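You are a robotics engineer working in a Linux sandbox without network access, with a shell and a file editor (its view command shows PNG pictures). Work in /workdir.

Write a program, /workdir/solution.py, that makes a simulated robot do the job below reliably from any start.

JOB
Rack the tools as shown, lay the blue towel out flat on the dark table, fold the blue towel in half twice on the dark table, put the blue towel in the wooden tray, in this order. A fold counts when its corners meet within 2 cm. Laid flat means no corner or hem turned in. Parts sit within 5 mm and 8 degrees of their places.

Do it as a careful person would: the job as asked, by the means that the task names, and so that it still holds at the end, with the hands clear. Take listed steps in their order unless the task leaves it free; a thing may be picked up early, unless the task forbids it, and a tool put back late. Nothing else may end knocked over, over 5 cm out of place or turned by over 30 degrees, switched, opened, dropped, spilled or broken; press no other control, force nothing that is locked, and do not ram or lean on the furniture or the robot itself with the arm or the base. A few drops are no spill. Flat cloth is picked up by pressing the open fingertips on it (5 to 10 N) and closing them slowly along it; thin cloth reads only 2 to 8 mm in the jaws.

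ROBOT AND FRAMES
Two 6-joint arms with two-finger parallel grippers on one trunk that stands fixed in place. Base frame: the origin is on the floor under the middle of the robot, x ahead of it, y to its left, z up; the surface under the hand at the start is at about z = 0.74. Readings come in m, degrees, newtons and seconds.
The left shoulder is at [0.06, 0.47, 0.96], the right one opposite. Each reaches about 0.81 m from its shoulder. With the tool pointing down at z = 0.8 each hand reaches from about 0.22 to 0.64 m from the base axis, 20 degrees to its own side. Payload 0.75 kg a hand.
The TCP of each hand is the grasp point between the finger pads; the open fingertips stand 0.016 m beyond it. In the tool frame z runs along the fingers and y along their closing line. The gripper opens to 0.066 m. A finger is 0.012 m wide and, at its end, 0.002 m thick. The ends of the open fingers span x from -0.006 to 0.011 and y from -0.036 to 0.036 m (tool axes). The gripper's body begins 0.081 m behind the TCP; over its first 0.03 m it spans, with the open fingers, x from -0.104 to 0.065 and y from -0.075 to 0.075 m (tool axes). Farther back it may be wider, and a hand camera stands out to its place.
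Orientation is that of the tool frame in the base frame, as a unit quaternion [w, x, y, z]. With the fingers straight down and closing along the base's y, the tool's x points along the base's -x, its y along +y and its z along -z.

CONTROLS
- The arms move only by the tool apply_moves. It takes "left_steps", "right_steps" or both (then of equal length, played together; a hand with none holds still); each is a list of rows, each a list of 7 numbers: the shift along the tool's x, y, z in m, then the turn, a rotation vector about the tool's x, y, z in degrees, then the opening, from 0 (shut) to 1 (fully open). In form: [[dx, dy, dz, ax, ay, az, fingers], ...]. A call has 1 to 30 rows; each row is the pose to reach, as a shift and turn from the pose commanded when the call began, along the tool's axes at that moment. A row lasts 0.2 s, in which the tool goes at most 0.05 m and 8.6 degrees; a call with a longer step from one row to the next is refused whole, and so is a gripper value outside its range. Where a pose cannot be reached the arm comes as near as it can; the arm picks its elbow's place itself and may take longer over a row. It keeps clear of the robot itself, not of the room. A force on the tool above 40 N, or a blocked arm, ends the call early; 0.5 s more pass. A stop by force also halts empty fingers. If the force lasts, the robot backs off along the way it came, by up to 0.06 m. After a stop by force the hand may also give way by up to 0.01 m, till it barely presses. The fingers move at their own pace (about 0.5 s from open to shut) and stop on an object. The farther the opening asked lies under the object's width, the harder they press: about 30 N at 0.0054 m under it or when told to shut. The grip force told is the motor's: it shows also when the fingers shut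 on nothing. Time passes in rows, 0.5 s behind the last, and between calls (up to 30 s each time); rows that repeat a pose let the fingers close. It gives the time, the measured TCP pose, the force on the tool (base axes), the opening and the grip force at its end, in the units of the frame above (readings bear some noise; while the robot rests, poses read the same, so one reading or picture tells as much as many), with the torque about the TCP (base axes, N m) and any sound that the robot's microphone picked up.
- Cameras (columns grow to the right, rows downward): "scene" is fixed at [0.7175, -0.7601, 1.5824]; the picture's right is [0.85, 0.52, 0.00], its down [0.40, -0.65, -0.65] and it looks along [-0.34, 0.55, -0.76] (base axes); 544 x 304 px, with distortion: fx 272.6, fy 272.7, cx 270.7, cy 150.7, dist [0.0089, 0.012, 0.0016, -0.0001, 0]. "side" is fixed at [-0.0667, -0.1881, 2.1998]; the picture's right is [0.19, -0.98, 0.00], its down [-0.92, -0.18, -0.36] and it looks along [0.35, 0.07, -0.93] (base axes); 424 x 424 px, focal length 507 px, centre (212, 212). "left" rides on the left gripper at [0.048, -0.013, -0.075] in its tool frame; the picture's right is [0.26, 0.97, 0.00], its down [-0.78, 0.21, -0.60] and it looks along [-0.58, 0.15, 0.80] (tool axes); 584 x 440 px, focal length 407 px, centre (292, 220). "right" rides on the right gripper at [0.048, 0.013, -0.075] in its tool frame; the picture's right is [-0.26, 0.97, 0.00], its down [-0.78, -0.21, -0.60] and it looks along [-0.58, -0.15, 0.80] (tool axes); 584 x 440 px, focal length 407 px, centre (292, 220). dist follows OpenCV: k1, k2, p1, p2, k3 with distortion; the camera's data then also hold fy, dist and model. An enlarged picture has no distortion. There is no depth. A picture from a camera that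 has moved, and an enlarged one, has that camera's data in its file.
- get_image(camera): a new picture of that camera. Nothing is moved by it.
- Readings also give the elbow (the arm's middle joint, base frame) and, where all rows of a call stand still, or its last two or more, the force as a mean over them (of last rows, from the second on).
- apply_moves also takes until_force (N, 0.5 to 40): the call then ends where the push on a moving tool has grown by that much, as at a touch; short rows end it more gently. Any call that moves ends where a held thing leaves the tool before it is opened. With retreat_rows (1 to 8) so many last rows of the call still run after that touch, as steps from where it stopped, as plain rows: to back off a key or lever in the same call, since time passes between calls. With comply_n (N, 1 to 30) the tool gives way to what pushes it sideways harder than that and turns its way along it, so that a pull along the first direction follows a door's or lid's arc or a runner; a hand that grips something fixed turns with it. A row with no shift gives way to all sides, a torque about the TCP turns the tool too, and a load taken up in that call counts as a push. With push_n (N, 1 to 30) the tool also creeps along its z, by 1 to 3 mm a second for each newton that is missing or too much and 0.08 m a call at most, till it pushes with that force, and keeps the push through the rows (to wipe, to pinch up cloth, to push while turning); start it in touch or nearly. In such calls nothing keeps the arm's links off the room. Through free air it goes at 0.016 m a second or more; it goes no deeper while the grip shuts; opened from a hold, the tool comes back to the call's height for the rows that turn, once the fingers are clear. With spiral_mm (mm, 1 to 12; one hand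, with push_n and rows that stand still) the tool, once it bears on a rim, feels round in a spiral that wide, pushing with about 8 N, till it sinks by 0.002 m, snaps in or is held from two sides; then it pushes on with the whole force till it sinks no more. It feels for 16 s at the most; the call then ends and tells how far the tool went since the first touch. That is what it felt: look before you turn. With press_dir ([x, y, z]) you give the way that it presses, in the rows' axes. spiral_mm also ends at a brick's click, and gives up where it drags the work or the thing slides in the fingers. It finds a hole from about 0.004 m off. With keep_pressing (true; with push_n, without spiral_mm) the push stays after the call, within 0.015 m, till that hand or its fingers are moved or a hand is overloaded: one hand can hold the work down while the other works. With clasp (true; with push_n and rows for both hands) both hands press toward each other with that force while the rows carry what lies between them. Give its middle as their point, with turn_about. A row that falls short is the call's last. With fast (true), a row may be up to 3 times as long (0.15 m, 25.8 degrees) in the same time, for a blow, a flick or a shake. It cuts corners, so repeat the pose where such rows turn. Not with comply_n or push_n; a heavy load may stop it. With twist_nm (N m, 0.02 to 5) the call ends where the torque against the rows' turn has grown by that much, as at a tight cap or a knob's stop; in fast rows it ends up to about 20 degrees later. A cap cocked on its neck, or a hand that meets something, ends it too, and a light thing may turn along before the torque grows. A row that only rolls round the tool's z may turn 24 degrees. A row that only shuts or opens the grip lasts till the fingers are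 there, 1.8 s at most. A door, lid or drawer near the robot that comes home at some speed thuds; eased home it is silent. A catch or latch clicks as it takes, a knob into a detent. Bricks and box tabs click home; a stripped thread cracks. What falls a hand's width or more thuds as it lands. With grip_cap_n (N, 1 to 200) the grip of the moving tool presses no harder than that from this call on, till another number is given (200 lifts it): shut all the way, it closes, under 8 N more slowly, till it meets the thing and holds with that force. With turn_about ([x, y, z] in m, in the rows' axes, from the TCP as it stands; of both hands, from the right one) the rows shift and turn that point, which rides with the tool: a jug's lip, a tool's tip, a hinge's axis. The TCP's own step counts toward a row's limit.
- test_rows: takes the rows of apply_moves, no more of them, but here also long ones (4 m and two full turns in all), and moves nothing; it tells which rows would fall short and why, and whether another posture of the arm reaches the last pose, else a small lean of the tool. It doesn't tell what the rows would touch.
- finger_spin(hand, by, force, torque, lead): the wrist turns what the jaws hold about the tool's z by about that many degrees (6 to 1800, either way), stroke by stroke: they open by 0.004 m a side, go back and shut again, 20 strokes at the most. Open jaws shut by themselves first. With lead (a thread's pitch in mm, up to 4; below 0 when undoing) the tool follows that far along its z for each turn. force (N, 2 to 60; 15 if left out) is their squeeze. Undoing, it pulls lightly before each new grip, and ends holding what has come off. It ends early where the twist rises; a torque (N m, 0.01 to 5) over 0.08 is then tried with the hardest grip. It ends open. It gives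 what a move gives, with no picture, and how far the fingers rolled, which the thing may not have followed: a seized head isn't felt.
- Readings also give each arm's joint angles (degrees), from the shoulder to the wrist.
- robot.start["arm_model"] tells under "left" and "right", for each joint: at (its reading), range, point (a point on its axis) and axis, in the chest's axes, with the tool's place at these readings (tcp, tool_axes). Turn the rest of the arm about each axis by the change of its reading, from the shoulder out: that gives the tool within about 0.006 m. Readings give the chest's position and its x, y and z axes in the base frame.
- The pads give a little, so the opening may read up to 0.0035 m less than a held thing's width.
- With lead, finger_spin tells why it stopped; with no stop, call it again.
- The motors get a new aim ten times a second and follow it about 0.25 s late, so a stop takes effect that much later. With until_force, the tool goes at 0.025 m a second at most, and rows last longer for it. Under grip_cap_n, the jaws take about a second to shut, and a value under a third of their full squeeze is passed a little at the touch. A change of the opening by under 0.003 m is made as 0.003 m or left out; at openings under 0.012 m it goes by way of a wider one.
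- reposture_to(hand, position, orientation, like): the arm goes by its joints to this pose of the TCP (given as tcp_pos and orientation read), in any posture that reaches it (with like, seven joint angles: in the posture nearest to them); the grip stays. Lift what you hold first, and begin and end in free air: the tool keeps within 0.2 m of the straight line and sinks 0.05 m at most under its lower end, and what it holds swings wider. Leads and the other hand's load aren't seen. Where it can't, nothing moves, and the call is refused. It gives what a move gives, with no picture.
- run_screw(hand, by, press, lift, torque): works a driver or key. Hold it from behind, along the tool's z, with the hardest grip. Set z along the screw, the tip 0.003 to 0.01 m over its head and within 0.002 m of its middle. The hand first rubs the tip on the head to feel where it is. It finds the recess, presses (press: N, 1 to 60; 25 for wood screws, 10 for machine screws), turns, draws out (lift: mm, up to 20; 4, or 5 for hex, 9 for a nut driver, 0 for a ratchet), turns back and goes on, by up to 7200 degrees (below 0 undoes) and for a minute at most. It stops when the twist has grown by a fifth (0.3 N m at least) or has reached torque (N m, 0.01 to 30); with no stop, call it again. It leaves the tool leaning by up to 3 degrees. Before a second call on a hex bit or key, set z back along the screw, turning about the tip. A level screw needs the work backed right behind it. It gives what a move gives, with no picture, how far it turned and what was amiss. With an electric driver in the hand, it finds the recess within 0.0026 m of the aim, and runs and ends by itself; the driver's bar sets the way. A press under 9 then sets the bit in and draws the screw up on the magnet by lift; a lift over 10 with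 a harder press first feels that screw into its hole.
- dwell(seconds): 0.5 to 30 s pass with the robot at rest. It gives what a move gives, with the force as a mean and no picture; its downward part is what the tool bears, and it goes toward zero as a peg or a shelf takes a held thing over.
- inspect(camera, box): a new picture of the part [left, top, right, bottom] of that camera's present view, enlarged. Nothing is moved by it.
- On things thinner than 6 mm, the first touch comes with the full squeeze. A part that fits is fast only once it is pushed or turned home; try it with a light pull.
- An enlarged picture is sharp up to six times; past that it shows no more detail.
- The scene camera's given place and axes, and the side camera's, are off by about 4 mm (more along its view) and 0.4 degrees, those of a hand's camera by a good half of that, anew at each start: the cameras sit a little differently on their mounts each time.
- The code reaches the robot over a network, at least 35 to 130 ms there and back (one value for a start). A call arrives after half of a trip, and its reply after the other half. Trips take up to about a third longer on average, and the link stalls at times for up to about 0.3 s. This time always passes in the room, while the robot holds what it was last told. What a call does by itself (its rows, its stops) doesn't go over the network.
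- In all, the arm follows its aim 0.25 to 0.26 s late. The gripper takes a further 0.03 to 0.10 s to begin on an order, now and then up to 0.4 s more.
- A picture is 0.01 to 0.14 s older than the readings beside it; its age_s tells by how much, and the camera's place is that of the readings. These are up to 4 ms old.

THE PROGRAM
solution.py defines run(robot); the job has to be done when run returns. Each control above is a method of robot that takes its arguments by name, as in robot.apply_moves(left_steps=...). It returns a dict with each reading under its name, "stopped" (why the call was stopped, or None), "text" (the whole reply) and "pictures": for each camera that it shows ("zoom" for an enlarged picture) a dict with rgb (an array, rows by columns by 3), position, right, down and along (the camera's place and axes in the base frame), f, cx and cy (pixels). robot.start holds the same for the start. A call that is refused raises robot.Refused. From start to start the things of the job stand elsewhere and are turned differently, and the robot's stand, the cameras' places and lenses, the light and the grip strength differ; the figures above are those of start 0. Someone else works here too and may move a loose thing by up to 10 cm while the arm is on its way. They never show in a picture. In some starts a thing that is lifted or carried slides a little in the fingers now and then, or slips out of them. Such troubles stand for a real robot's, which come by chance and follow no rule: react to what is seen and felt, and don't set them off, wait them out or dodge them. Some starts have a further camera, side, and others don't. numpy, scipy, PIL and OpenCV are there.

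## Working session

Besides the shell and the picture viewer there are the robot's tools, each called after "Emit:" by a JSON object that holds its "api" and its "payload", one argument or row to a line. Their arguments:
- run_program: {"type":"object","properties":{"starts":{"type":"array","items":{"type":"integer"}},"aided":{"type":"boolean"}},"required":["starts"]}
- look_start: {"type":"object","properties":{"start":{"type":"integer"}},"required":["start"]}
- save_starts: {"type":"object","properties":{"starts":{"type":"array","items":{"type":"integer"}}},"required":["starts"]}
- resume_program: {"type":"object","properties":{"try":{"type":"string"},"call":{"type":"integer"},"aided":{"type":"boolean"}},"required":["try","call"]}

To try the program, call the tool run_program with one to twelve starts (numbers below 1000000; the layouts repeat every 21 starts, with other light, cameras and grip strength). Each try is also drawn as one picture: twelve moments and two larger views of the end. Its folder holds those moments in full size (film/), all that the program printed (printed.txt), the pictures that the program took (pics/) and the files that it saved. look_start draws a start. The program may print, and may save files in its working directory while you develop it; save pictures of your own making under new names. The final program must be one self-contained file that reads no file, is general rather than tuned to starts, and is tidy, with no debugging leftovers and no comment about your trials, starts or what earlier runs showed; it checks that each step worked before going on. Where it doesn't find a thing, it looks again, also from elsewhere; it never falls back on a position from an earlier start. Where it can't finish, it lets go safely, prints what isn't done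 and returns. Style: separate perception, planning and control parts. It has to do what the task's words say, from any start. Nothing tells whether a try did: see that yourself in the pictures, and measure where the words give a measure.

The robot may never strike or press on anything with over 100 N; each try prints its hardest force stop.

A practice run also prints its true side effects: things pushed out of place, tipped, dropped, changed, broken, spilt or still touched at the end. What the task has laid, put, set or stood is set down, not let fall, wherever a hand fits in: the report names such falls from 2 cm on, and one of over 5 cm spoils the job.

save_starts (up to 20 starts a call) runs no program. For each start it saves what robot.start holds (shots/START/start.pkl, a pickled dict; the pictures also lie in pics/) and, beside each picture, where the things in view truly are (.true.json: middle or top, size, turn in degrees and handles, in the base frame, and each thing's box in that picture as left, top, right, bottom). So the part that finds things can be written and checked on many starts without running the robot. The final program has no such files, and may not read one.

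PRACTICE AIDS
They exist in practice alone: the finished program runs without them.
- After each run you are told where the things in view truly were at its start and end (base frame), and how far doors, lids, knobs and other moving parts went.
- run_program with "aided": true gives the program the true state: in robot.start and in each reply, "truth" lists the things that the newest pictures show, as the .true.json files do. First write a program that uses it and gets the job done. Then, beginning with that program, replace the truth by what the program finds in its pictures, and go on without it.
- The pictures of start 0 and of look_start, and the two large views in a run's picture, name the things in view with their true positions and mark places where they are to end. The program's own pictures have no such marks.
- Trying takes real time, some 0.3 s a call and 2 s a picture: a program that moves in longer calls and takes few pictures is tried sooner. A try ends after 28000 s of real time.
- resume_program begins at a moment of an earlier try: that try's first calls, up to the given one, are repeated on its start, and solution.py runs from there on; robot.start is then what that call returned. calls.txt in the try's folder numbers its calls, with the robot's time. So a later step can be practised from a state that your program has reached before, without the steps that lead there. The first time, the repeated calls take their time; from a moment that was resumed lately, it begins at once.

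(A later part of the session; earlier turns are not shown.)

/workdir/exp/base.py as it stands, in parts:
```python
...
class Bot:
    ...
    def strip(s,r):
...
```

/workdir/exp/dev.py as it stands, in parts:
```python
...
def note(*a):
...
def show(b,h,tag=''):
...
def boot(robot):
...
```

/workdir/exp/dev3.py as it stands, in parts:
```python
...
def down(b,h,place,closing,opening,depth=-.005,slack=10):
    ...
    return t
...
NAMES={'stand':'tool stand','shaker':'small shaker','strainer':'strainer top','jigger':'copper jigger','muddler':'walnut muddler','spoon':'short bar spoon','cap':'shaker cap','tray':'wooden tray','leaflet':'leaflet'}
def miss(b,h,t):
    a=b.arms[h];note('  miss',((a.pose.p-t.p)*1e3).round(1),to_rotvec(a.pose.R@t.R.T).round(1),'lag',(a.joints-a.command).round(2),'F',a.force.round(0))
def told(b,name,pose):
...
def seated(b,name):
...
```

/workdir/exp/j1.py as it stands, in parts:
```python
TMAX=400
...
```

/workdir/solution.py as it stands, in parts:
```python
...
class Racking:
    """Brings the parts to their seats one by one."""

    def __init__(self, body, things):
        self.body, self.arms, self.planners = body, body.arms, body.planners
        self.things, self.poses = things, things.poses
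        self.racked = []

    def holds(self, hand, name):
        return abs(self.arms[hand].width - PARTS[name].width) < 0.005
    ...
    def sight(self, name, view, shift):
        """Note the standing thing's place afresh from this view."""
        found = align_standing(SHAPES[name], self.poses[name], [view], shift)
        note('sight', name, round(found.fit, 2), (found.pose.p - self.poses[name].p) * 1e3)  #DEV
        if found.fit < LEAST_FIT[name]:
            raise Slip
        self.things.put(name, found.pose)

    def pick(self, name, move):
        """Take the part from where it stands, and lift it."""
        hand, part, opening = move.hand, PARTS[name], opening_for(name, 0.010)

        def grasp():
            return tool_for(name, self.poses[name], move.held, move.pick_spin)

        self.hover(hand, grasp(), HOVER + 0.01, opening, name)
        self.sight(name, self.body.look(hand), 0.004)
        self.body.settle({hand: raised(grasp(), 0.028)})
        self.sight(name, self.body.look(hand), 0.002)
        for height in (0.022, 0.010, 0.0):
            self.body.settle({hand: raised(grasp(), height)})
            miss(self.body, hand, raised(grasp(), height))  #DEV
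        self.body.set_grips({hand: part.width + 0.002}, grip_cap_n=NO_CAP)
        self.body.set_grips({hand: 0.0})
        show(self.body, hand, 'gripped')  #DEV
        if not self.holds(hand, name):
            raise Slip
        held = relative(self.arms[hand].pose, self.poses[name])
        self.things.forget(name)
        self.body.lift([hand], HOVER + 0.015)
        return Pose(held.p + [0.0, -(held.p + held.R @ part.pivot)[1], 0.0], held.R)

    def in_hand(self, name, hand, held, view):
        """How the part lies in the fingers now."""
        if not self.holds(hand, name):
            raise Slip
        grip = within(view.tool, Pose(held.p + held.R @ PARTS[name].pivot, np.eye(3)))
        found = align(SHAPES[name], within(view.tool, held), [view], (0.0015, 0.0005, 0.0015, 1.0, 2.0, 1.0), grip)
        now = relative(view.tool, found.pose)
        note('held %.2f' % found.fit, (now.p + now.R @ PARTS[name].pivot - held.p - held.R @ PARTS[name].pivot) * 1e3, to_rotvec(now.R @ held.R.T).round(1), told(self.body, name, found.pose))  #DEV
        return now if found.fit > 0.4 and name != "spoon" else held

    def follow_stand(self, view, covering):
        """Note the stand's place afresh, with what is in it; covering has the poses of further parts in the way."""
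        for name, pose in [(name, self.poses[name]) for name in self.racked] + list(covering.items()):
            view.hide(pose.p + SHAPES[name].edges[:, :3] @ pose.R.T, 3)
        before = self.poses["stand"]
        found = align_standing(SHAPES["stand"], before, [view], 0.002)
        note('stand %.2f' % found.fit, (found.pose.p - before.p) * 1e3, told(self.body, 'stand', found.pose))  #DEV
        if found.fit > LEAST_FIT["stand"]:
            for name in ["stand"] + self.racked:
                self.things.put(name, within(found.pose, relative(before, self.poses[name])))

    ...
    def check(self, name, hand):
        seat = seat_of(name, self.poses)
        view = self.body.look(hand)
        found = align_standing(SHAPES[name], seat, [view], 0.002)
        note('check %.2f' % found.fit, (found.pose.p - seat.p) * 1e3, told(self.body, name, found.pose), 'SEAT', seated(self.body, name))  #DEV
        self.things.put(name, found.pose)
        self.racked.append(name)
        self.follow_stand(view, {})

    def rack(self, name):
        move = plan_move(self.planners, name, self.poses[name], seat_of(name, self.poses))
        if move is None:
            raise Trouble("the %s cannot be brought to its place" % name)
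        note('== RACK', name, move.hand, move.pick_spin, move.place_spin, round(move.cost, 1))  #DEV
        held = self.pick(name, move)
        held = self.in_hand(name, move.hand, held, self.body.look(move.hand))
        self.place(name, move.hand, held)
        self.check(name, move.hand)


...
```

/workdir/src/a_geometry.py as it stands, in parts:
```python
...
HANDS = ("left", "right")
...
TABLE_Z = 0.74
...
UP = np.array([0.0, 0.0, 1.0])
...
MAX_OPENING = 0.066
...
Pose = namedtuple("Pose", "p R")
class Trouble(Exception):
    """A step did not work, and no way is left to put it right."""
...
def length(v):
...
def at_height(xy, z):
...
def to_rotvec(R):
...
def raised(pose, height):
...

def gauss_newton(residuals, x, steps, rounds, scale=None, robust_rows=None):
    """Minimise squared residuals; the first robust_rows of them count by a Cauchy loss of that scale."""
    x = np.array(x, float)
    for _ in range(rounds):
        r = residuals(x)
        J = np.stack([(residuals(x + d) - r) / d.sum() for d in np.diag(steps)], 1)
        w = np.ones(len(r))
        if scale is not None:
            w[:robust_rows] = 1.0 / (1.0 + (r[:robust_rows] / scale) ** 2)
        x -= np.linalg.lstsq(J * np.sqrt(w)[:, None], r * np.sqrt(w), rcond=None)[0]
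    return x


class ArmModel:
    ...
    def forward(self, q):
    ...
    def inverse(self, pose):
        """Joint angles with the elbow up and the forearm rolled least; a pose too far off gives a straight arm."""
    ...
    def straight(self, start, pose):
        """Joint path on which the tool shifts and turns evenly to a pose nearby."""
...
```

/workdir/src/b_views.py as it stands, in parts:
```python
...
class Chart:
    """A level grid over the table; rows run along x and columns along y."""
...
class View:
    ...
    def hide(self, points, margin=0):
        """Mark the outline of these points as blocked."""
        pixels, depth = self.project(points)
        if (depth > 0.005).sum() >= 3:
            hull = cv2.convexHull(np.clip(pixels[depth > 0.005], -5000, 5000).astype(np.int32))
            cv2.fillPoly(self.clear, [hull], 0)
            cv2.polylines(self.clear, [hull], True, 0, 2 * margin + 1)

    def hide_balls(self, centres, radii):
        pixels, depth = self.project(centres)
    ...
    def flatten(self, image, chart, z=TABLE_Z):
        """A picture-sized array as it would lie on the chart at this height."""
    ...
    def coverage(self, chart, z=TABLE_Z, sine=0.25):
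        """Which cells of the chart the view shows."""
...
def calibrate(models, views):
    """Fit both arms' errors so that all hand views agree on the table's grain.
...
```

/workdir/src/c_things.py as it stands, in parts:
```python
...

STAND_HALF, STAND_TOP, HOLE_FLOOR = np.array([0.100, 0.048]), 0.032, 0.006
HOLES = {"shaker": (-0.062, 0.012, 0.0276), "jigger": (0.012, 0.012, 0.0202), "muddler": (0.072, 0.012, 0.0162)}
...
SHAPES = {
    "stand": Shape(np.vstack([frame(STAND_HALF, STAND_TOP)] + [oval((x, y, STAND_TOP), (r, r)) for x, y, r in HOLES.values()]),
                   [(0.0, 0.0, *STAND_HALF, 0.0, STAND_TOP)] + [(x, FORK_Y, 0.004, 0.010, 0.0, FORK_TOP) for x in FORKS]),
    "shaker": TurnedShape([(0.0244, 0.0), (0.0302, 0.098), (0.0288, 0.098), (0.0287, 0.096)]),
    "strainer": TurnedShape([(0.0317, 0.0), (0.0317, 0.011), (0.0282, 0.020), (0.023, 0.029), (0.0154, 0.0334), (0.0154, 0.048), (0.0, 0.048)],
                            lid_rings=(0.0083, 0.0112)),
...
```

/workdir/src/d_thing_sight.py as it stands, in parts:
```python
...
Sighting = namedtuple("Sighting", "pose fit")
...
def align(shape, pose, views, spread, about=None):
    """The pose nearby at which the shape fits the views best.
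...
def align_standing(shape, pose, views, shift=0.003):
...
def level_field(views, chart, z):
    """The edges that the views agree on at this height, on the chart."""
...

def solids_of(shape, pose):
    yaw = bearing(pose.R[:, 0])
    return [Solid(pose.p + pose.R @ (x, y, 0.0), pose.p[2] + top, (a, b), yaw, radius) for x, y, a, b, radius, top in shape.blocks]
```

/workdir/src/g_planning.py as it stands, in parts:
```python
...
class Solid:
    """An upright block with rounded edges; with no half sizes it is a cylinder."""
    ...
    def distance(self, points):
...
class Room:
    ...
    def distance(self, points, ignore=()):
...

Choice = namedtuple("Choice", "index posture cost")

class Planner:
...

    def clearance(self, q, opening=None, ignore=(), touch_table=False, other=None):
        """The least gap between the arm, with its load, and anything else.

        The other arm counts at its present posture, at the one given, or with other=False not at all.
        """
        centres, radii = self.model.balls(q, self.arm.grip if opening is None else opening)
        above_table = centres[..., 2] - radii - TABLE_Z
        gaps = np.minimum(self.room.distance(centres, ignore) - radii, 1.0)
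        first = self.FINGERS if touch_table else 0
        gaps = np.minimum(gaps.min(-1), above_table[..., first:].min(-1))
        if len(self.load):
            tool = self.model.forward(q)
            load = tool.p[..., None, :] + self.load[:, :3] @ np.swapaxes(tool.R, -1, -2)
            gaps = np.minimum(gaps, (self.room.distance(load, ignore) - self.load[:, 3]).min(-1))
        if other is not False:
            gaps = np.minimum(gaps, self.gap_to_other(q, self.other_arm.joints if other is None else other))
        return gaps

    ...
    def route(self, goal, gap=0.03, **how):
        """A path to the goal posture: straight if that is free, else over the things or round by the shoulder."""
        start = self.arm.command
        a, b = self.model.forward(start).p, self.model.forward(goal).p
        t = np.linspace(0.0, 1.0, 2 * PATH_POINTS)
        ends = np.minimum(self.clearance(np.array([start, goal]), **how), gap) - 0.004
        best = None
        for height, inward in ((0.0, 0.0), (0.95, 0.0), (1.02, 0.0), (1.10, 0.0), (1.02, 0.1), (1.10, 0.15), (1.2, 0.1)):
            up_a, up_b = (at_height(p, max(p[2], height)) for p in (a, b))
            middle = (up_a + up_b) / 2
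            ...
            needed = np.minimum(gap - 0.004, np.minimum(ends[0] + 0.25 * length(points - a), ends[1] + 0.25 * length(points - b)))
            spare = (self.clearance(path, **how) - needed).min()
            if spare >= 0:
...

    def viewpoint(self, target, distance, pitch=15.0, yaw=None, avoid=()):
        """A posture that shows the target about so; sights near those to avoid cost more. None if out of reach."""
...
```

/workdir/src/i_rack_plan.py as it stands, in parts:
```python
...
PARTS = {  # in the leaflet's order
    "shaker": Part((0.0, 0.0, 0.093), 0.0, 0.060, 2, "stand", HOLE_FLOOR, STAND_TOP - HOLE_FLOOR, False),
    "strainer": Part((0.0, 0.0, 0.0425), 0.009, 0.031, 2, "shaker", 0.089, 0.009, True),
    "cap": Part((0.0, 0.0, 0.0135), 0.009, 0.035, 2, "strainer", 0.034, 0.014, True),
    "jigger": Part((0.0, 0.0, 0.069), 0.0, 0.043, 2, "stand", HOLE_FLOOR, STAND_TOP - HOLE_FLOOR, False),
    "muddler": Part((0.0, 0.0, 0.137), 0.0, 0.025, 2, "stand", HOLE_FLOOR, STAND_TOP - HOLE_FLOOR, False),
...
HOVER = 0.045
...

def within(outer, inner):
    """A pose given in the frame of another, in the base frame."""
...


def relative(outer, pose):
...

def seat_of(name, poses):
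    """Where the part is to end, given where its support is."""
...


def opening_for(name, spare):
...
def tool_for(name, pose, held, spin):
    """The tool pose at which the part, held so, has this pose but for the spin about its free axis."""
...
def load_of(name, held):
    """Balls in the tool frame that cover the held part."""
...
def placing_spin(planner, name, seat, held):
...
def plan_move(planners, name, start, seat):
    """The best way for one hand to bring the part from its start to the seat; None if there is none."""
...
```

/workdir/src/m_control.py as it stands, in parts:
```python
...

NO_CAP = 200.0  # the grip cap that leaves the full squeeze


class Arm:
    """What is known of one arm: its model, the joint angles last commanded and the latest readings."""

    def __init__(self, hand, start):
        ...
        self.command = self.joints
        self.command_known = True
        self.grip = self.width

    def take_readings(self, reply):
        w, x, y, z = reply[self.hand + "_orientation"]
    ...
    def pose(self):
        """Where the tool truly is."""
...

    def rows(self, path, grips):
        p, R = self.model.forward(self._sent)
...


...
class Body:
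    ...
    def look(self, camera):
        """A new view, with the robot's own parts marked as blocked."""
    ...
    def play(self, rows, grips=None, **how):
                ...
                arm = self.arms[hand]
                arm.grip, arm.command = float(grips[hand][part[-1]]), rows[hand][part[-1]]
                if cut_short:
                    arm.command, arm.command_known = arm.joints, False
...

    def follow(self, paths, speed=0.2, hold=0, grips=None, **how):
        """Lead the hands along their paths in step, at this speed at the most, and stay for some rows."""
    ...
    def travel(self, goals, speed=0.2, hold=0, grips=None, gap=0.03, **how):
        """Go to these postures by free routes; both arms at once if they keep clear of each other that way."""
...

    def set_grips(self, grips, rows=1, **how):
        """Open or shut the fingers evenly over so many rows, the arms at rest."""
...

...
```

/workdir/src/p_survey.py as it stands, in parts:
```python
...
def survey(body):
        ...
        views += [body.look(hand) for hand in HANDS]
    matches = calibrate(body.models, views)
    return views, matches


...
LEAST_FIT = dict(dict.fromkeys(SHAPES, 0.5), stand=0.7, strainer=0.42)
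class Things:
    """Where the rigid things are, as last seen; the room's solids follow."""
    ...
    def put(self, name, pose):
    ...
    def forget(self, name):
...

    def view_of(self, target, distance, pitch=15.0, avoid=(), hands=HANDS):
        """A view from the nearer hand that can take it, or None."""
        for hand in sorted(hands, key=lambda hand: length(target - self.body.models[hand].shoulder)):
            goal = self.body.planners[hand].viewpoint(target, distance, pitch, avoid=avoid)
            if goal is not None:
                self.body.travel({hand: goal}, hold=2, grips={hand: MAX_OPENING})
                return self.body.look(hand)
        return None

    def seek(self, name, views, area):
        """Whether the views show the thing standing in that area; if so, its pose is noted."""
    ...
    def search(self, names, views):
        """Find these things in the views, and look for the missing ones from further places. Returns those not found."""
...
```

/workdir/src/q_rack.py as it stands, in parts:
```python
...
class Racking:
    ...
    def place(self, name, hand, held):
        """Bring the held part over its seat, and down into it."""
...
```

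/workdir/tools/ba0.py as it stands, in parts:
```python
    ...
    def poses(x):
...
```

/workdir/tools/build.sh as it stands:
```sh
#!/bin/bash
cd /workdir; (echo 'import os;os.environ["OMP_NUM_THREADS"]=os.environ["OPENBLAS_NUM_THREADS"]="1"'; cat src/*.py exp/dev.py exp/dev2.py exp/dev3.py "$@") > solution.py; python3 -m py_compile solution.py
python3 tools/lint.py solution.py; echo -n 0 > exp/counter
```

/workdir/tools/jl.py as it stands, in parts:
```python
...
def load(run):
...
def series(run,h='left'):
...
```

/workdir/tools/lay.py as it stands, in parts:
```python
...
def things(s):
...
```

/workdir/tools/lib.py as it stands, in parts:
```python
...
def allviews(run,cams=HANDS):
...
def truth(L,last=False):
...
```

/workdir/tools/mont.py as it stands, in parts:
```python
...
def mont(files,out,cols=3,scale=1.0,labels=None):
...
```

View /workdir/view/a.png

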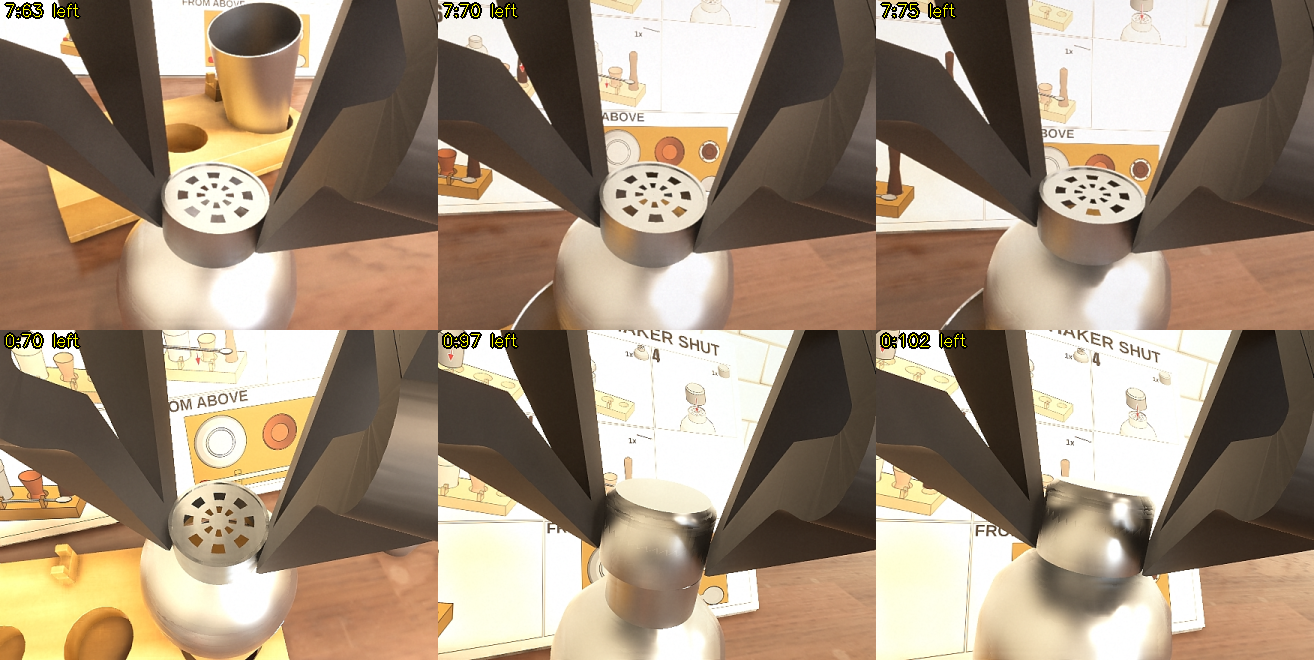

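```bash
cd /workdir && cat > /tmp/b.py <<'E'
import sys;sys.path.insert(0,'/workdir/tools')
from jl import *
np.set_printoptions(precision=3,suppress=True,linewidth=200)
for run in ('034_start7','034_start20','034_start0'):
    L=load(run)
    for c in range(48,57):
        n,k,r=L[c];s=k.get('left_steps')
        print(run,c,n,r.get('left_tcp_pos'),[(t['centre'],t.get('tilt')) for t in r.get('truth') or [] if t['name']=='small shaker'], (len(s),np.array(s)[[min(3,len(s)-1),len(s)//2,-1],:3].tolist().__repr__()[:0],np.array(s)[[min(2,len(s)-1),len(s)//2,-1],:3].ravel()) if s else '')
E
python3 /tmp/b.py | cut -c1-260
```

```text
034_start7 48 get_image None [([0.594, 0.169, 0.799], 1)] 
034_start7 49 apply_moves [0.5924, 0.1728, 0.841] [([0.595, 0.168, 0.797], 0)] (1, '', array([0., 0., 0., 0., 0., 0., 0., 0., 0.]))
034_start7 50 apply_moves [0.5867, 0.1723, 0.8745] [([0.595, 0.168, 0.797], 0)] (6, '', array([-0.01 , -0.002, -0.045, -0.012, -0.003, -0.054, -0.012, -0.003, -0.054]))
034_start7 51 get_image None [([0.595, 0.168, 0.797], 0)] 
034_start7 52 reposture_to [0.5838, 0.1739, 0.8731] [([0.595, 0.168, 0.797], 0)] 
034_start7 53 apply_moves [0.4467, 0.2543, 0.8322] [([0.588, 0.179, 0.802], 21)] (10, '', array([ 0.045, -0.001,  0.003,  0.125, -0.003,  0.007,  0.162, -0.003,  0.01 ]))
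034_start7 54 get_image None [([0.588, 0.179, 0.802], 21)] 
034_start7 55 apply_moves [0.452, 0.252, 0.8311] [([0.588, 0.179, 0.802], 21)] (2, '', array([ 0.001, -0.   ,  0.013,  0.001, -0.   ,  0.013,  0.001, -0.   ,  0.013]))
034_start7 56 get_image None [([0.588, 0.179, 0.802], 21)] 
034_start20 48 get_image None [([0.632, 0.342, 0.819], 6)] 
034_start20 49 apply_moves [0.6304, 0.3477, 0.876] [([0.632, 0.345, 0.817], 9)] (1, '', array([0., 0., 0., 0., 0., 0., 0., 0., 0.]))
034_start20 50 apply_moves [0.627, 0.3486, 0.9176] [([0.637, 0.364, 0.801], 40)] (6, '', array([-0.005,  0.001, -0.046, -0.006,  0.001, -0.055, -0.006,  0.001, -0.055]))
034_start20 51 get_image None [([0.637, 0.364, 0.801], 40)] 
034_start20 52 reposture_to [0.6247, 0.3489, 0.9172] [([0.637, 0.364, 0.801], 40)] 
034_start20 53 apply_moves [0.3857, 0.4345, 0.8397] [([0.637, 0.364, 0.801], 40)] (12, '', array([0.054, 0.006, 0.011, 0.182, 0.021, 0.037, 0.258, 0.03 , 0.052]))
034_start20 54 get_image None [([0.637, 0.364, 0.801], 40)] 
034_start20 55 apply_moves [0.3913, 0.435, 0.8269] [([0.637, 0.364, 0.801], 40)] (3, '', array([-0.002,  0.001,  0.02 , -0.002,  0.001,  0.02 , -0.002,  0.001,  0.02 ]))
034_start20 56 get_image None [([0.637, 0.364, 0.801], 40)] 
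034_start0 48 get_image None [([0.541, 0.207, 0.797], 0)] 
034_start0 49 apply_moves [0.5421, 0.2059, 0.8326] [([0.541, 0.207, 0.797], 0)] (1, '', array([0., 0., 0., 0., 0., 0., 0., 0., 0.]))
034_start0 50 apply_moves [0.5368, 0.2092, 0.8666] [([0.541, 0.207, 0.797], 0)] (6, '', array([-0.   ,  0.004, -0.046, -0.   ,  0.005, -0.055, -0.   ,  0.005, -0.055]))
034_start0 51 get_image None [([0.541, 0.207, 0.797], 0)] 
034_start0 52 reposture_to [0.5338, 0.211, 0.8671] [([0.541, 0.207, 0.797], 0)] 
034_start0 53 apply_moves [0.3376, 0.118, 0.8387] [([0.541, 0.207, 0.797], 0)] (14, '', array([ 0.01 , -0.004, -0.073,  0.119, -0.157, -0.082,  0.126, -0.181,  0.021]))
034_start0 54 get_image None [([0.541, 0.207, 0.797], 0)] 
034_start0 55 apply_moves [0.3409, 0.1088, 0.8205] [([0.541, 0.207, 0.797], 0)] (3, '', array([-0.005, -0.004,  0.021, -0.005, -0.004,  0.021, -0.005, -0.004,  0.021]))
034_start0 56 get_image None [([0.541, 0.207, 0.797], 0)] 
```

```bash
cd /workdir && cat > /tmp/b.py <<'E'
import sys;sys.path.insert(0,'/workdir/tools')
from jl import *
np.set_printoptions(precision=2,suppress=True,linewidth=200)
for run in ('036_start0','036_start7','036_start20'):
  m,o=series(run)
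  for a in (0,46,92):
    lag=np.array([c-q for n,c,q,F,T,k in o[a:a+25]])*[1,1,-1,1,1,1]
    up=lag[[5,6,23,24]];dn=lag[13:19]
    print(run,a,o[a][1].round(),'mid',(up.mean(0)+dn.mean(0))/2*[1,1,-1,1,1,1],'band',up.mean(0)-dn.mean(0),'sd',dn.std(0))
E
python3 /tmp/b.py
```

```text
036_start0 0 [ 24.  40.  47.  -6.  92. -88.] mid [ 0.17 -0.72  0.06 -0.63 -0.21 -0.03] band [0.17 1.65 0.54 0.44 0.19 0.26] sd [0.03 0.13 0.23 0.09 0.2  0.21]
036_start0 46 [  32.   61.   12.   -6.  107. -105.] mid [ 0.05 -0.6  -0.4  -0.51 -0.02 -0.22] band [-0.    1.78  3.41  0.55  2.11 -0.27] sd [0.07 0.74 0.99 0.09 0.45 0.11]
036_start0 92 [ 14.   0. 108.  -6.  71.  11.] mid [ 0.2  -0.11 -0.39 -0.86  0.17  0.39] band [0.18 1.32 0.86 0.39 0.23 0.17] sd [0.09 0.08 0.11 0.12 0.15 0.12]
036_start7 0 [ 20.  40.  46.   2.  94. -90.] mid [-0.14 -1.02 -0.35  0.91 -0.   -0.11] band [0.15 1.63 0.37 0.5  0.13 0.26] sd [0.09 0.14 0.23 0.06 0.15 0.1 ]
036_start7 46 [  28.   60.   11.    2.  109. -107.] mid [-0.11  0.87 -5.17  1.01  2.52  0.32] band [0.07 0.78 1.39 0.43 0.75 0.02] sd [0.09 0.83 1.86 0.12 0.99 0.07]
036_start7 92 [ 10.  -1. 107.   3.  75.  10.] mid [ 0.57  0.54 -1.18  0.72  1.1   0.14] band [0.21 1.2  1.01 0.52 0.34 0.08] sd [0.1  0.07 0.05 0.18 0.08 0.17]
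036_start20 0 [ 22.  40.  46.  -0.  93. -88.] mid [ 0.12 -0.66 -0.09 -0.46 -0.12  0.05] band [ 0.09  1.88  0.93  0.45  0.64 -0.07] sd [0.07 0.14 0.23 0.12 0.17 0.06]
036_start20 46 [  29.   61.   12.   -0.  107. -105.] mid [ 0.06  0.61 -3.11 -0.33  1.47 -0.07] band [0.21 2.55 4.01 0.32 2.1  0.04] sd [0.03 0.95 1.71 0.09 0.89 0.09]
036_start20 92 [ 10.   1. 108.   1.  70.  12.] mid [-0.77  0.77 -0.02  0.32 -0.97  0.79] band [ 0.04  1.1   0.93  0.62  0.49 -0.02] sd [0.07 0.1  0.14 0.13 0.15 0.14]
```

```bash
cd /workdir && cat > /tmp/b.py <<'E'
import sys;sys.path.insert(0,'/workdir/tools')
from lib import *
np.set_printoptions(precision=2,suppress=True,linewidth=200)
ims=[];lab=[]
for run in ['033_start%d'%i for i in range(12)]+['034_start20']:
    L,M,V=allviews(run);views=[v for c,v in V.items() if c<=27 and (c<=21 or run.startswith('034'))]
    T=truth(L);w=T['dark tableT']['top'][1]+.74
    ch=Chart((.27,.5),(.85,.95),.004)
    f=level_field(views,ch,TABLE_Z);cov=np.sum([v.coverage(ch,TABLE_Z,.35) for v in views],0)
    s=f[...,0].sum(0)/((cov>0).sum(0)+20);ys=ch.place(np.stack([0*np.arange(ch.shape[1]),np.arange(ch.shape[1])],1))[:,1]
    pk=[(round(ys[i],3),round(float(s[i]),2)) for i in np.argsort(-s) if s[i]==s[max(i-3,0):i+4].max()][:4]
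    print(run,round(w,2),pk,'cov to',ys[(cov>0).mean(0)>.3].max().round(2))
    im=sum(v.flatten(v.rgb.astype(np.float32),ch)*v.coverage(ch,TABLE_Z,.35)[...,None] for v in views)/np.maximum(cov,1)[...,None]
    ims.append(im[::-1,::-1,::-1].astype(np.uint8).copy());lab.append(run[9:])
mont(ims,'/workdir/view/a.png',7,1.5,lab)
E
rm -f view/a.png; python3 /tmp/b.py
```

```text
033_start0 0.64 [(np.float64(0.652), 0.46), (np.float64(0.684), 0.15), (np.float64(0.752), 0.0), (np.float64(0.748), 0.0)] cov to 0.67
033_start1 0.74 [(np.float64(0.744), 0.29), (np.float64(0.7), 0.02), (np.float64(0.596), 0.02), (np.float64(0.944), 0.0)] cov to 0.7
033_start2 0.64 [(np.float64(0.648), 0.51), (np.float64(0.68), 0.24), (np.float64(0.756), 0.0), (np.float64(0.892), 0.0)] cov to 0.69
033_start3 0.74 [(np.float64(0.744), 0.38), (np.float64(0.772), 0.12), (np.float64(0.544), 0.01), (np.float64(0.852), 0.0)] cov to 0.72
033_start4 0.79 [(np.float64(0.604), 0.04), (np.float64(0.676), 0.02), (np.float64(0.744), 0.0), (np.float64(0.84), 0.0)] cov to 0.68
033_start5 0.74 [(np.float64(0.744), 0.35), (np.float64(0.772), 0.07), (np.float64(0.7), 0.02), (np.float64(0.944), 0.0)] cov to 0.71
033_start6 0.74 [(np.float64(0.744), 0.11), (np.float64(0.7), 0.05), (np.float64(0.844), 0.0), (np.float64(0.84), 0.0)] cov to 0.68
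033_start7 0.74 [(np.float64(0.74), 0.52), (np.float64(0.768), 0.21), (np.float64(0.808), 0.0), (np.float64(0.856), 0.0)] cov to 0.76
033_start8 0.74 [(np.float64(0.748), 0.47), (np.float64(0.772), 0.18), (np.float64(0.88), 0.0), (np.float64(0.904), 0.0)] cov to 0.73
033_start9 0.64 [(np.float64(0.652), 0.48), (np.float64(0.684), 0.22), (np.float64(0.744), 0.0), (np.float64(0.776), 0.0)] cov to 0.7
033_start10 0.74 [(np.float64(0.744), 0.3), (np.float64(0.768), 0.02), (np.float64(0.696), 0.02), (np.float64(0.944), 0.0)] cov to 0.7
033_start11 0.64 [(np.float64(0.656), 0.49), (np.float64(0.688), 0.23), (np.float64(0.736), 0.0), (np.float64(0.772), 0.0)] cov to 0.7
034_start20 0.74 [(np.float64(0.748), 0.54), (np.float64(0.832), 0.0), (np.float64(0.828), 0.0), (np.float64(0.824), 0.0)] cov to 0.78
```

View /workdir/view/a.png

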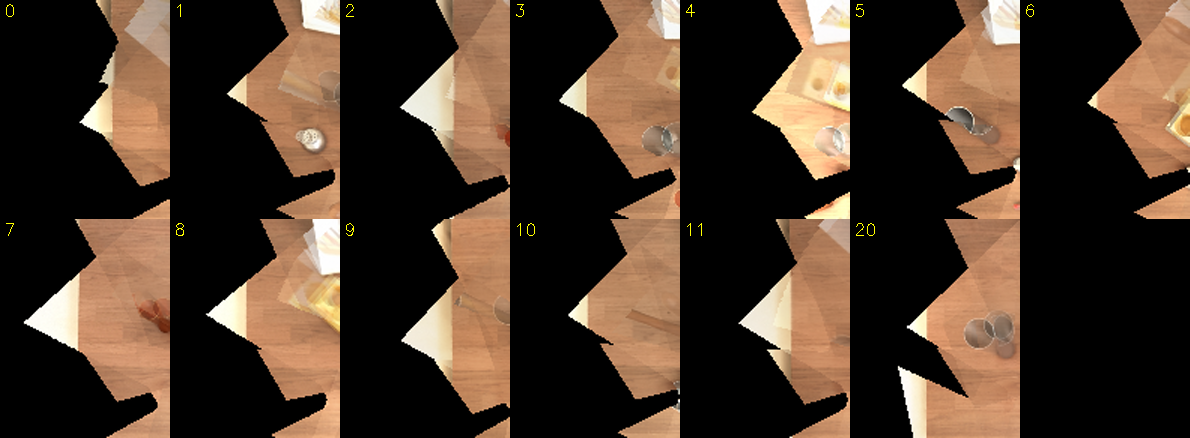

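```bash
cd /workdir && cat > tools/moved.py <<'E'
import sys,glob
from jl import *
for pat in sys.argv[1:]:
  for d in sorted(glob.glob(f'/workdir/runs/{pat}/log.stream')):
    run=d.split('/')[-2]
    try: L=load(run)
    except Exception as e: continue
    last={}
    for c,(n,k,r) in enumerate(L):
        for t in r.get('truth') or []:
            if 'centre' not in t: continue
            p=np.array(t['centre']);nm=t['name']
            if nm in last and length((p-last[nm][0])[:2])>.02 and abs(p[2]-last[nm][0][2])<.004 and t['foot_top_z'][0]<.752 and not t.get('tilt'):
                hands=[np.array(L[j][2][h+'_tcp_pos']) for j in range(last[nm][1],c+1) for h in HANDS if h+'_tcp_pos' in L[j][2]]
                near=min([length(x-last[nm][0]) for x in hands],default=9)
                if nm!='blue towel' or near>.08: print(run,nm,last[nm][1],'->',c,'t %.0f'%r.get('t',0),((p-last[nm][0])*1e3).round(),'nearest hand %.2f'%near)
            last[nm]=(p,c)
E
cd tools; timeout 550 python3 moved.py '02[5-9]_*' '03[0-4]_*' | head -50
```

```text
025_start14 shaker cap 4 -> 5 t 248 [67. 35.  1.] nearest hand 0.03
025_start14 shaker cap 41 -> 42 t 298 [ 7. 19.  0.] nearest hand 0.06Traceback (most recent call last):
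  File "/workdir/tools/moved.py", line 13, in <module>
    if nm in last and length((p-last[nm][0])[:2])>.02 and abs(p[2]-last[nm][0][2])<.004 and t['foot_top_z'][0]<.752 and not t.get('tilt'):
                                                                                            ~^^^^^^^^^^^^^^
KeyError: 'foot_top_z'
```

```bash
cd /workdir/tools; sed -i "s/t\['foot_top_z'\]\[0\]<.752/t.get('foot_top_z',[0])[0]<.76/" moved.py; timeout 550 python3 moved.py '01*' '02*' '03[0-4]_*' | grep -v "blue towel" | head -50
```

```text
025_start14 shaker cap 4 -> 5 t 248 [67. 35.  1.] nearest hand 0.03
025_start14 shaker cap 41 -> 42 t 298 [ 7. 19.  0.] nearest hand 0.06
034_start11 small shaker 27 -> 28 t 58 [-40.  32.   0.] nearest hand 0.10
```

```bash
cd /workdir && grep -n "allowing_for_lag\|\.settle(\|\.command\b\|command_known" src/r_towel.py src/h_towel_plan.py | cut -c1-190; grep -n "^def \|^class " src/e_towel_sight.py
```

```text
src/r_towel.py:22:        self.body.travel({hand: goal for hand, goal in goals.items() if np.abs(goal - self.arms[hand].command).max() > 1.0})
src/r_towel.py:59:        rows = {hand: resampled(self.arms[hand].model.straight(self.arms[hand].command, self.aim_inward(hand, inward)), t) + quiver for hand in hands}
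src/r_towel.py:71:            self.body.settle({hand: raised(t, height) for hand, t in targets.items()}, grips=dict.fromkeys(targets, opening))
src/r_towel.py:96:        self.body.settle({hand: raised(t, 0.028) for hand, t in targets.items()})
src/r_towel.py:117:        self.body.settle({hand: tool_at(at_height(self.arms[hand].fingertip[:2] + shift, floor + height), self.arms[hand].pose.R) for hand in hands})
src/r_towel.py:131:            self.body.settle({hand: tool_at(at_height(arm.fingertip[:2] + inward * self.inward(hand), CLOTH_Z + height), arm.pose.R)
src/r_towel.py:144:        paths = {hand: self.body.models[hand].glide(self.arms[hand].command, goal) for hand, goal in goals.items()}
src/r_towel.py:365:        self.body.settle({second: raised(targets[second], 0.04)})
10:def disc(radius):
14:def largest_part(mask):
19:def warmth(view):
25:def blue_part(view):
31:def cloth_part(view, distance):
48:def way_to_stripe(views, place, way):
65:class TowelMap:
```

```bash
cd /workdir && python3 - <<'E'
import re
def sub(f,a,b,n=1):
    s=open(f).read();assert a in s,(f,a);open(f,'w').write(s.replace(a,b,n))
f='src/m_control.py'
sub(f,'''NO_CAP = 200.0  # the grip cap that leaves the full squeeze
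''','''NO_CAP = 200.0  # the grip cap that leaves the full squeeze
SLACK = np.array([0.07, 0.65, 0.33, 0.2, 0.12, 0.08])  # how far each joint's friction lets it trail its command, either way
JOINT_STIFFNESS = 4.0  # N m a degree
TOOL_STIFFNESS = 800.0  # N a metre, upward
''')
sub(f,'''        self.command_known = True
        self.grip = self.width
''','''        self.command_known = True
        self.slack = np.zeros(6)
        self.grip = self.width
''')
sub(f,'''    def rows(self, path, grips):''','''    def take_commands(self, path):
        for step in np.diff(np.vstack([self.command, path]), axis=0):
            self.slack = np.clip(self.slack + step, -SLACK, SLACK)
        self.command = path[-1]

    def leading(self, target):
        """Commands that take up the joints' slack at once and then lead the tool straight to the target."""
        path = self.model.straight(self.joints, target)
        way = path[-1] - self.joints
        return path + self.command - self.joints + np.where(np.abs(way) > 0.06, np.sign(way) * SLACK - self.slack, 0.0)

    def give_under(self, force):
        """How far the commands have to run ahead of the joints for a push of this force straight down."""
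        heights = self.model.forward(self.joints + 0.01 * np.vstack([np.zeros(6), np.eye(6)])).p[:, 2]
        return force * (heights[0] - heights[1:]) / np.radians(0.01) / JOINT_STIFFNESS

    def rows(self, path, grips):''')
sub(f,'''                arm.grip, arm.command = float(grips[hand][part[-1]]), rows[hand][part[-1]]
''','''                arm.grip = float(grips[hand][part[-1]])
                arm.take_commands(rows[hand][part])
''')
sub(f,'''    def set_grips(self''','''    def steer(self, hand, target, speed=0.08):
        """Bring the tool straight to a target nearby, as exactly as the joints' friction allows."""
        return self.follow({hand: self.arms[hand].leading(target)}, speed, 1)

    def home_in(self, hand, target, heights, tolerance=0.0008):
        """Come down over the target by these heights, leaving out the later ones once the tool is plumb over it."""
        for count, height in enumerate(heights):
            if count < 2 or length((self.arms[hand].pose.p - target.p)[:2]) > tolerance:
                self.steer(hand, raised(target, height))
                miss(self, hand, raised(target, height))  #DEV

    def sink(self, hand, goal, force):
        """Go plumb down to the goal, pushing with up to this force or till something clicks, and ease off again.

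        Returns how far over the goal the tool stays, and whether there was a click.
        """
        arm, step, push, blocked, click = self.arms[hand], 0.005, 0.0, False, False
        for _ in range(25):
            height = arm.pose.p[2] - goal.p[2]
            if click or push >= force or height < -0.003:
                break
            if blocked:
                plumb = arm.model.inverse(raised(goal, height)) - arm.joints
                went = self.follow({hand: np.array([arm.command, arm.command + plumb + arm.give_under(4.0)])}, 0.08, 1)
            else:
                went = self.steer(hand, raised(goal, height - step))
            sunk = height - (arm.pose.p[2] - goal.p[2])
            push = max(push + (4.0 if blocked else TOOL_STIFFNESS * step) - TOOL_STIFFNESS * sunk, 0.0) if went else 0.0
            blocked, click = push > 2.5, "snap" in (self.reply.get("heard") or "")
            miss(self, hand, goal, 'push %.0f' % push)  #DEV
            if not went:
                break
        if push > 0.0:
            self.follow({hand: np.array([arm.command, arm.command - arm.give_under(push)])}, 0.08, 1)
            miss(self, hand, goal, 'eased')  #DEV
        return arm.pose.p[2] - goal.p[2], click

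    def set_grips(self''')
sub('exp/dev3.py','''def miss(b,h,t):
    a=b.arms[h];note('  miss',((a.pose.p-t.p)*1e3).round(1),to_rotvec(a.pose.R@t.R.T).round(1),'lag',(a.joints-a.command).round(2),'F',a.force.round(0))''','''def miss(b,h,t,tag=''):
    a=b.arms[h];note('  miss',((a.pose.p-t.p)*1e3).round(1),to_rotvec(a.pose.R@t.R.T).round(1),'F',a.force.round(0),tag)''')
f='src/g_planning.py'
sub(f,"def clearance(self, q, opening=None, ignore=(), touch_table=False, other=None):","def clearance(self, q, opening=None, ignore=(), touch_table=False, other=None, sag=0.0):")
sub(f,'''        """The least gap between the arm, with its load, and anything else.
''','''        """The least gap between the arm, with its load, and anything else, if it passes over the things lower by the sag.
''')
sub(f,"self.room.distance(centres, ignore) - radii, 1.0)","self.room.distance(centres - sag * UP, ignore) - radii, 1.0)")
sub(f,"(self.room.distance(load, ignore) - self.load[:, 3])","(self.room.distance(load - sag * UP, ignore) - self.load[:, 3])")
sub(f,"self.clearance(np.array([start, goal]), **how), gap)","self.clearance(np.array([start, goal]), sag=SAG, **how), gap)")
sub(f,"spare = (self.clearance(path, **how) - needed).min()","spare = (self.clearance(path, sag=SAG, **how) - needed).min()")
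sub(f,'''Choice = namedtuple''','''SAG = 0.015  # how far under its path a travelling hand may hang

Choice = namedtuple''')
sub('src/c_things.py','0.032, 0.006','0.032, 0.008')
f='src/i_rack_plan.py'
sub(f,'"shaker", 0.089, 0.009, True','"shaker", 0.090, 0.008, True')
sub(f,'"strainer", 0.034, 0.014, True','"strainer", 0.0345, 0.0135, True')
# move pose algebra to geometry
s=open(f).read();i=s.index('def within');j=s.index('def seat_of');blk=s[i:j];open(f,'w').write(s[:i]+s[j:])
sub('src/a_geometry.py','def gauss_newton',blk+'def gauss_newton')
s=open('src/d_thing_sight.py').read()
s=s.replace('''def solids_of''','''def align_held(shape, held, pivot, view, slide):
    """How a thing lies in the fingers, in the tool frame, if it may have slid about so far from there and swung about its pivot."""
    grip = within(view.tool, Pose(held.p + held.R @ pivot, np.eye(3)))
    found = align(shape, within(view.tool, held), [view], (slide, 0.0, slide, 1.0, 1500.0 * slide, 0.0), grip)
    return Sighting(relative(view.tool, found.pose), found.fit)


def free_width(views):
    """How far to the left the table is seen to run before a wall rises from it."""
    chart = Chart((0.27, 0.55), (0.85, 0.95), 0.004)
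    seen = np.any([view.coverage(chart, sine=0.35) for view in views], 0).sum(0)
    ends = (level_field(views, chart, TABLE_Z)[..., 0].sum(0) > 0.1 * (seen + 20)) | (seen < 5)
    return chart.place((0, np.argmax(np.append(ends, True))))[1] - 0.008


def solids_of''')
open('src/d_thing_sight.py','w').write(s)
sub('src/p_survey.py','''    matches = calibrate(body.models, views)
''','''    matches = calibrate(body.models, views)
    body.room.wall_y = free_width(views)
''')
sub('src/p_survey.py','''    def view_of(self, target, distance, pitch=15.0, avoid=(), hands=HANDS):
        """A view from the nearer hand that can take it, or None."""
        for hand in sorted(hands, key=lambda hand: length(target - self.body.models[hand].shoulder)):
            goal = self.body.planners[hand].viewpoint(target, distance, pitch, avoid=avoid)
            if goal is not None:
                self.body.travel({hand: goal}, hold=2, grips={hand: MAX_OPENING})
                return self.body.look(hand)
        return None
''','''    def view_of(self, target, distance, pitch=15.0, avoid=(), hands=HANDS):
        """A view from the nearer hand that can take it, or None."""
        for hand in sorted(hands, key=lambda hand: length(target - self.body.models[hand].shoulder)):
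            planner = self.body.planners[hand]
            goal = planner.viewpoint(target, distance, pitch, avoid=avoid)
            if goal is not None:
                self.body.travel({hand: goal}, hold=2, grips=None if len(planner.load) else {hand: MAX_OPENING})
                return self.body.look(hand)
        return None
''')
s=open('src/p_survey.py').read().rstrip('\n')+'''

    def relocate(self, name, near):
        """Whether a thing that is not where it was is found again: round this place at first, else anywhere."""
        self.forget(name)
        self.body.room.solids[name] = [Solid(near, TABLE_Z + SHAPES[name].height, radius=0.1 + SHAPES[name].reach)]
        views = []
        for pitch in (12.0, 28.0):
            view = self.view_of(at_height(near, TABLE_Z), 0.36, pitch, [view.pose.p for view in views])
            views += [view] * (view is not None)
        return (bool(views) and self.seek(name, views, (near[:2] - 0.14, near[:2] + 0.14))) or not self.search([name], views)


'''
open('src/p_survey.py','w').write(s)
E
cat > src/q_rack.py <<'E'
# ======================================================================================
# Control: racking the tools
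# ======================================================================================

class Hold:
    """A part in a hand. Its pose in the tool frame follows the changes that the hand's pictures show."""

    def __init__(self, name, hand, held, view):
        self.name, self.hand, self.held = name, hand, held
        self.shape, self.pivot = SHAPES[name], PARTS[name].pivot
        self.seen = align_held(self.shape, held, self.pivot, view, 0.0015)

    def update(self, view):
        before = self.seen.pose
        self.seen = max((align_held(self.shape, before, self.pivot, view, slide) for slide in (0.001, 0.004)), key=lambda found: found.fit)
        R = self.seen.pose.R @ before.R.T
        self.held = within(Pose(self.seen.pose.p - R @ before.p, R), self.held)


class Racking:
    """Brings the parts to their seats one by one."""

    def __init__(self, body, things):
        self.body, self.arms, self.planners = body, body.arms, body.planners
        self.things, self.poses = things, things.poses
        self.racked = []

    def check_grip(self, hand, name):
        if not 0.55 * PARTS[name].width < self.arms[hand].width < PARTS[name].width + 0.006:
            raise Slip

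    def hover(self, hand, tool, opening):
        self.body.travel({hand: self.body.models[hand].inverse(tool)}, hold=2, grips={hand: opening}, gap=0.02,
                         opening=max(opening, self.arms[hand].width))

    def rise(self, hand, height):
        """Go plumb up, as far as the joints allow of this height."""
        arm = self.arms[hand]
        ease = arm.model.ease(arm.model.straight(arm.joints, raised(arm.pose, height)))
        self.body.steer(hand, raised(arm.pose, height * np.cumprod(ease[1:] > min(ease[0], 0.0) - 1.0).mean()))

    def sight(self, name, view, shift):
        """Note the standing thing's place afresh from this view."""
        found = align_standing(SHAPES[name], self.poses[name], [view], shift)
        note('sight', name, round(found.fit, 2), (found.pose.p - self.poses[name].p) * 1e3)  #DEV
        if found.fit < LEAST_FIT[name]:
            raise Slip
        self.things.put(name, found.pose)

    def review(self, hold):
        """Look how the part lies in the fingers now. Returns the view, with the part marked as blocking it."""
        self.check_grip(hold.hand, hold.name)
        view = self.body.look(hold.hand)
        was = hold.held  #DEV
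        hold.update(view)
        now = hold.held; note('held %.2f' % hold.seen.fit, ((now.p + now.R @ hold.pivot - was.p - was.R @ hold.pivot) * 1e3).round(1), to_rotvec(now.R @ was.R.T).round(1), told(self.body, hold.name, within(view.tool, now)))  #DEV
        self.planners[hold.hand].load = load_of(hold.name, hold.held)
        view.hide(outline_of(hold.shape, within(view.tool, hold.held)), 3)
        return view

    def pick(self, name, move):
        """Take the part from where it stands, and lift it."""
        hand, part, arm = move.hand, PARTS[name], self.arms[move.hand]

        def grasp():
            return tool_for(name, self.poses[name], move.held, move.pick_spin)

        self.hover(hand, raised(grasp(), HOVER + 0.01), opening_for(name, 0.010))
        self.sight(name, self.body.look(hand), 0.004)
        self.body.steer(hand, raised(grasp(), 0.032))
        self.sight(name, self.body.look(hand), 0.002)
        for height in (0.022, 0.010, 0.0):
            self.body.steer(hand, raised(grasp(), height))
            miss(self.body, hand, raised(grasp(), height))  #DEV
        self.body.set_grips({hand: part.width + 0.002}, grip_cap_n=NO_CAP)
        self.body.set_grips({hand: 0.0})
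        self.check_grip(hand, name)
        held = relative(arm.pose, self.poses[name])
        hold = Hold(name, hand, Pose(held.p - [0.0, (held.p + held.R @ part.pivot)[1], 0.0], held.R), self.body.look(hand))
        note('gripped %.4f fit %.2f' % (arm.width, hold.seen.fit), ((hold.seen.pose.p + hold.seen.pose.R @ part.pivot - hold.held.p - hold.held.R @ part.pivot) * 1e3).round(1), told(self.body, name, within(arm.pose, hold.held)))  #DEV
        self.things.forget(name)
        self.rise(hand, HOVER)
        return hold

    def follow_stand(self, view):
        """Note the stand's place afresh, with what is in it, if the view shows it clearly."""
        for name in self.racked:
            view.hide(outline_of(SHAPES[name], self.poses[name]), 3)
        before = self.poses["stand"]
        found = align_standing(SHAPES["stand"], before, [view], 0.0012)
        note('stand %.2f' % found.fit, ((found.pose.p - before.p) * 1e3).round(1), told(self.body, 'stand', found.pose))  #DEV
        if found.fit > 0.8 and length(found.pose.p - before.p) < 0.003:
            for name in ["stand"] + self.racked:
                self.things.put(name, within(found.pose, relative(before, self.poses[name])))

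    def insert(self, hold):
        """Bring the held part over its seat, and down into it. Returns whether it has gone home."""
        name, hand, part = hold.name, hold.hand, PARTS[hold.name]
        spin, cost = placing_spin(self.planners[hand], name, seat_of(name, self.poses), hold.held)

        def home():
            return tool_for(name, seat_of(name, self.poses), hold.held, spin)

        self.hover(hand, raised(home(), part.depth + 0.035), 0.0)
        self.follow_stand(self.review(hold))
        self.body.steer(hand, raised(home(), part.depth + 0.018))
        self.follow_stand(self.review(hold))
        self.body.home_in(hand, raised(home(), part.depth), (0.011, 0.007, 0.005, 0.004, 0.003))
        self.body.look(hand); note('above', offset(self.body, name))  #DEV
        left, click = self.body.sink(hand, home(), 26.0 if part.clicks else 6.0)
        self.body.look(hand); note('in %.1f' % (left * 1e3), click, offset(self.body, name))  #DEV
        return click or left < 0.0035

    def let_go(self, hold):
        self.planners[hold.hand].load = np.zeros((0, 4))
        self.body.set_grips({hold.hand: opening_for(hold.name, 0.006)})
        self.rise(hold.hand, HOVER + 0.01)

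    def check(self, name, hand):
        seat = seat_of(name, self.poses)
        view = self.body.look(hand)
        found = align_standing(SHAPES[name], seat, [view], 0.002)
        note('check %.2f' % found.fit, ((found.pose.p - seat.p) * 1e3).round(1), told(self.body, name, found.pose), 'SEAT', seated(self.body, name))  #DEV
        self.things.put(name, found.pose)
        self.racked.append(name)

    def rack(self, name):
        for _ in range(4):
            near = self.poses[name].p
            move = plan_move(self.planners, name, self.poses[name], seat_of(name, self.poses))
            if move is None:
                raise Trouble("the %s cannot be brought to its place" % name)
            note('== RACK', name, move.hand, move.pick_spin, move.place_spin, round(move.cost, 1), 'tilt %.0f' % np.degrees(np.arccos(-move.held.R[2, 2])))  #DEV
            try:
                hold = self.pick(name, move)
                self.review(hold)
                for _ in range(3):
                    if self.insert(hold):
                        break
                    note('NOT HOME')  #DEV
                    self.rise(move.hand, PARTS[name].depth + 0.03)
                else:
                    raise Trouble("the %s does not go into its place" % name)
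                self.let_go(hold)
                return self.check(name, move.hand)
            except Slip:
                note('SLIP', traceback.format_exc().split('\n')[-5].strip(), self.arms[move.hand].width, self.body.robot.truth.get(NAMES[name]))  #DEV
                self.planners[move.hand].load = np.zeros((0, 4))
                if not self.things.relocate(name, near):
                    raise Trouble("the %s is not found" % name)


E
cat >> exp/dev3.py <<'E'
def offset(b,name):
    T=b.robot.truth;t=T.get(NAMES[name]);s=T.get(NAMES[PARTS[name].support])
    if PARTS[name].support=='stand' or not(t and s): return seated(b,name)
    return '%s foot %.3f tilt %s/%s'%(((np.array(t['centre'])-s['centre'])[:2]*1e3).round(1),t['foot_top_z'][0],t.get('tilt'),s.get('tilt'))
E
python3 - <<'E'
s=open('/workdir/src/d_thing_sight.py').read()
s=s.replace('def solids_of','''def outline_of(shape, pose):
    return pose.p + shape.edges[:, :3] @ pose.R.T


def solids_of''');open('/workdir/src/d_thing_sight.py','w').write(s)
s=open('/workdir/src/b_views.py').read()
s=s.replace('''            cv2.polylines(self.clear, [hull], True, 0, 2 * margin + 1)
''','''            cv2.polylines(self.clear, [hull], True, 0, 2 * margin + 1)
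            self.edges = None
''');open('/workdir/src/b_views.py','w').write(s)
E
cat > exp/r1.py <<'E'
SURVEY_ALWAYS=True;TMAX=420
def main(robot):
    b,views=boot(robot);note('wall',b.room.wall_y);X=Things(b);note('missing',X.search(list(SHAPES),views));K=Racking(b,X)
    for n in PARTS:
        try: K.rack(n)
        except (Slip,Trouble) as e: note('FAIL',n,repr(e),traceback.format_exc().split('\n')[-4:-3]);b.look('left');b.look('scene');break
E
tools/build.sh exp/r1.py; grep -n "heard" -r runs/03*/o.txt | sed 's/.*heard/heard/' | sort | uniq -c
```

```text
      4 heard': 'snap'}
```

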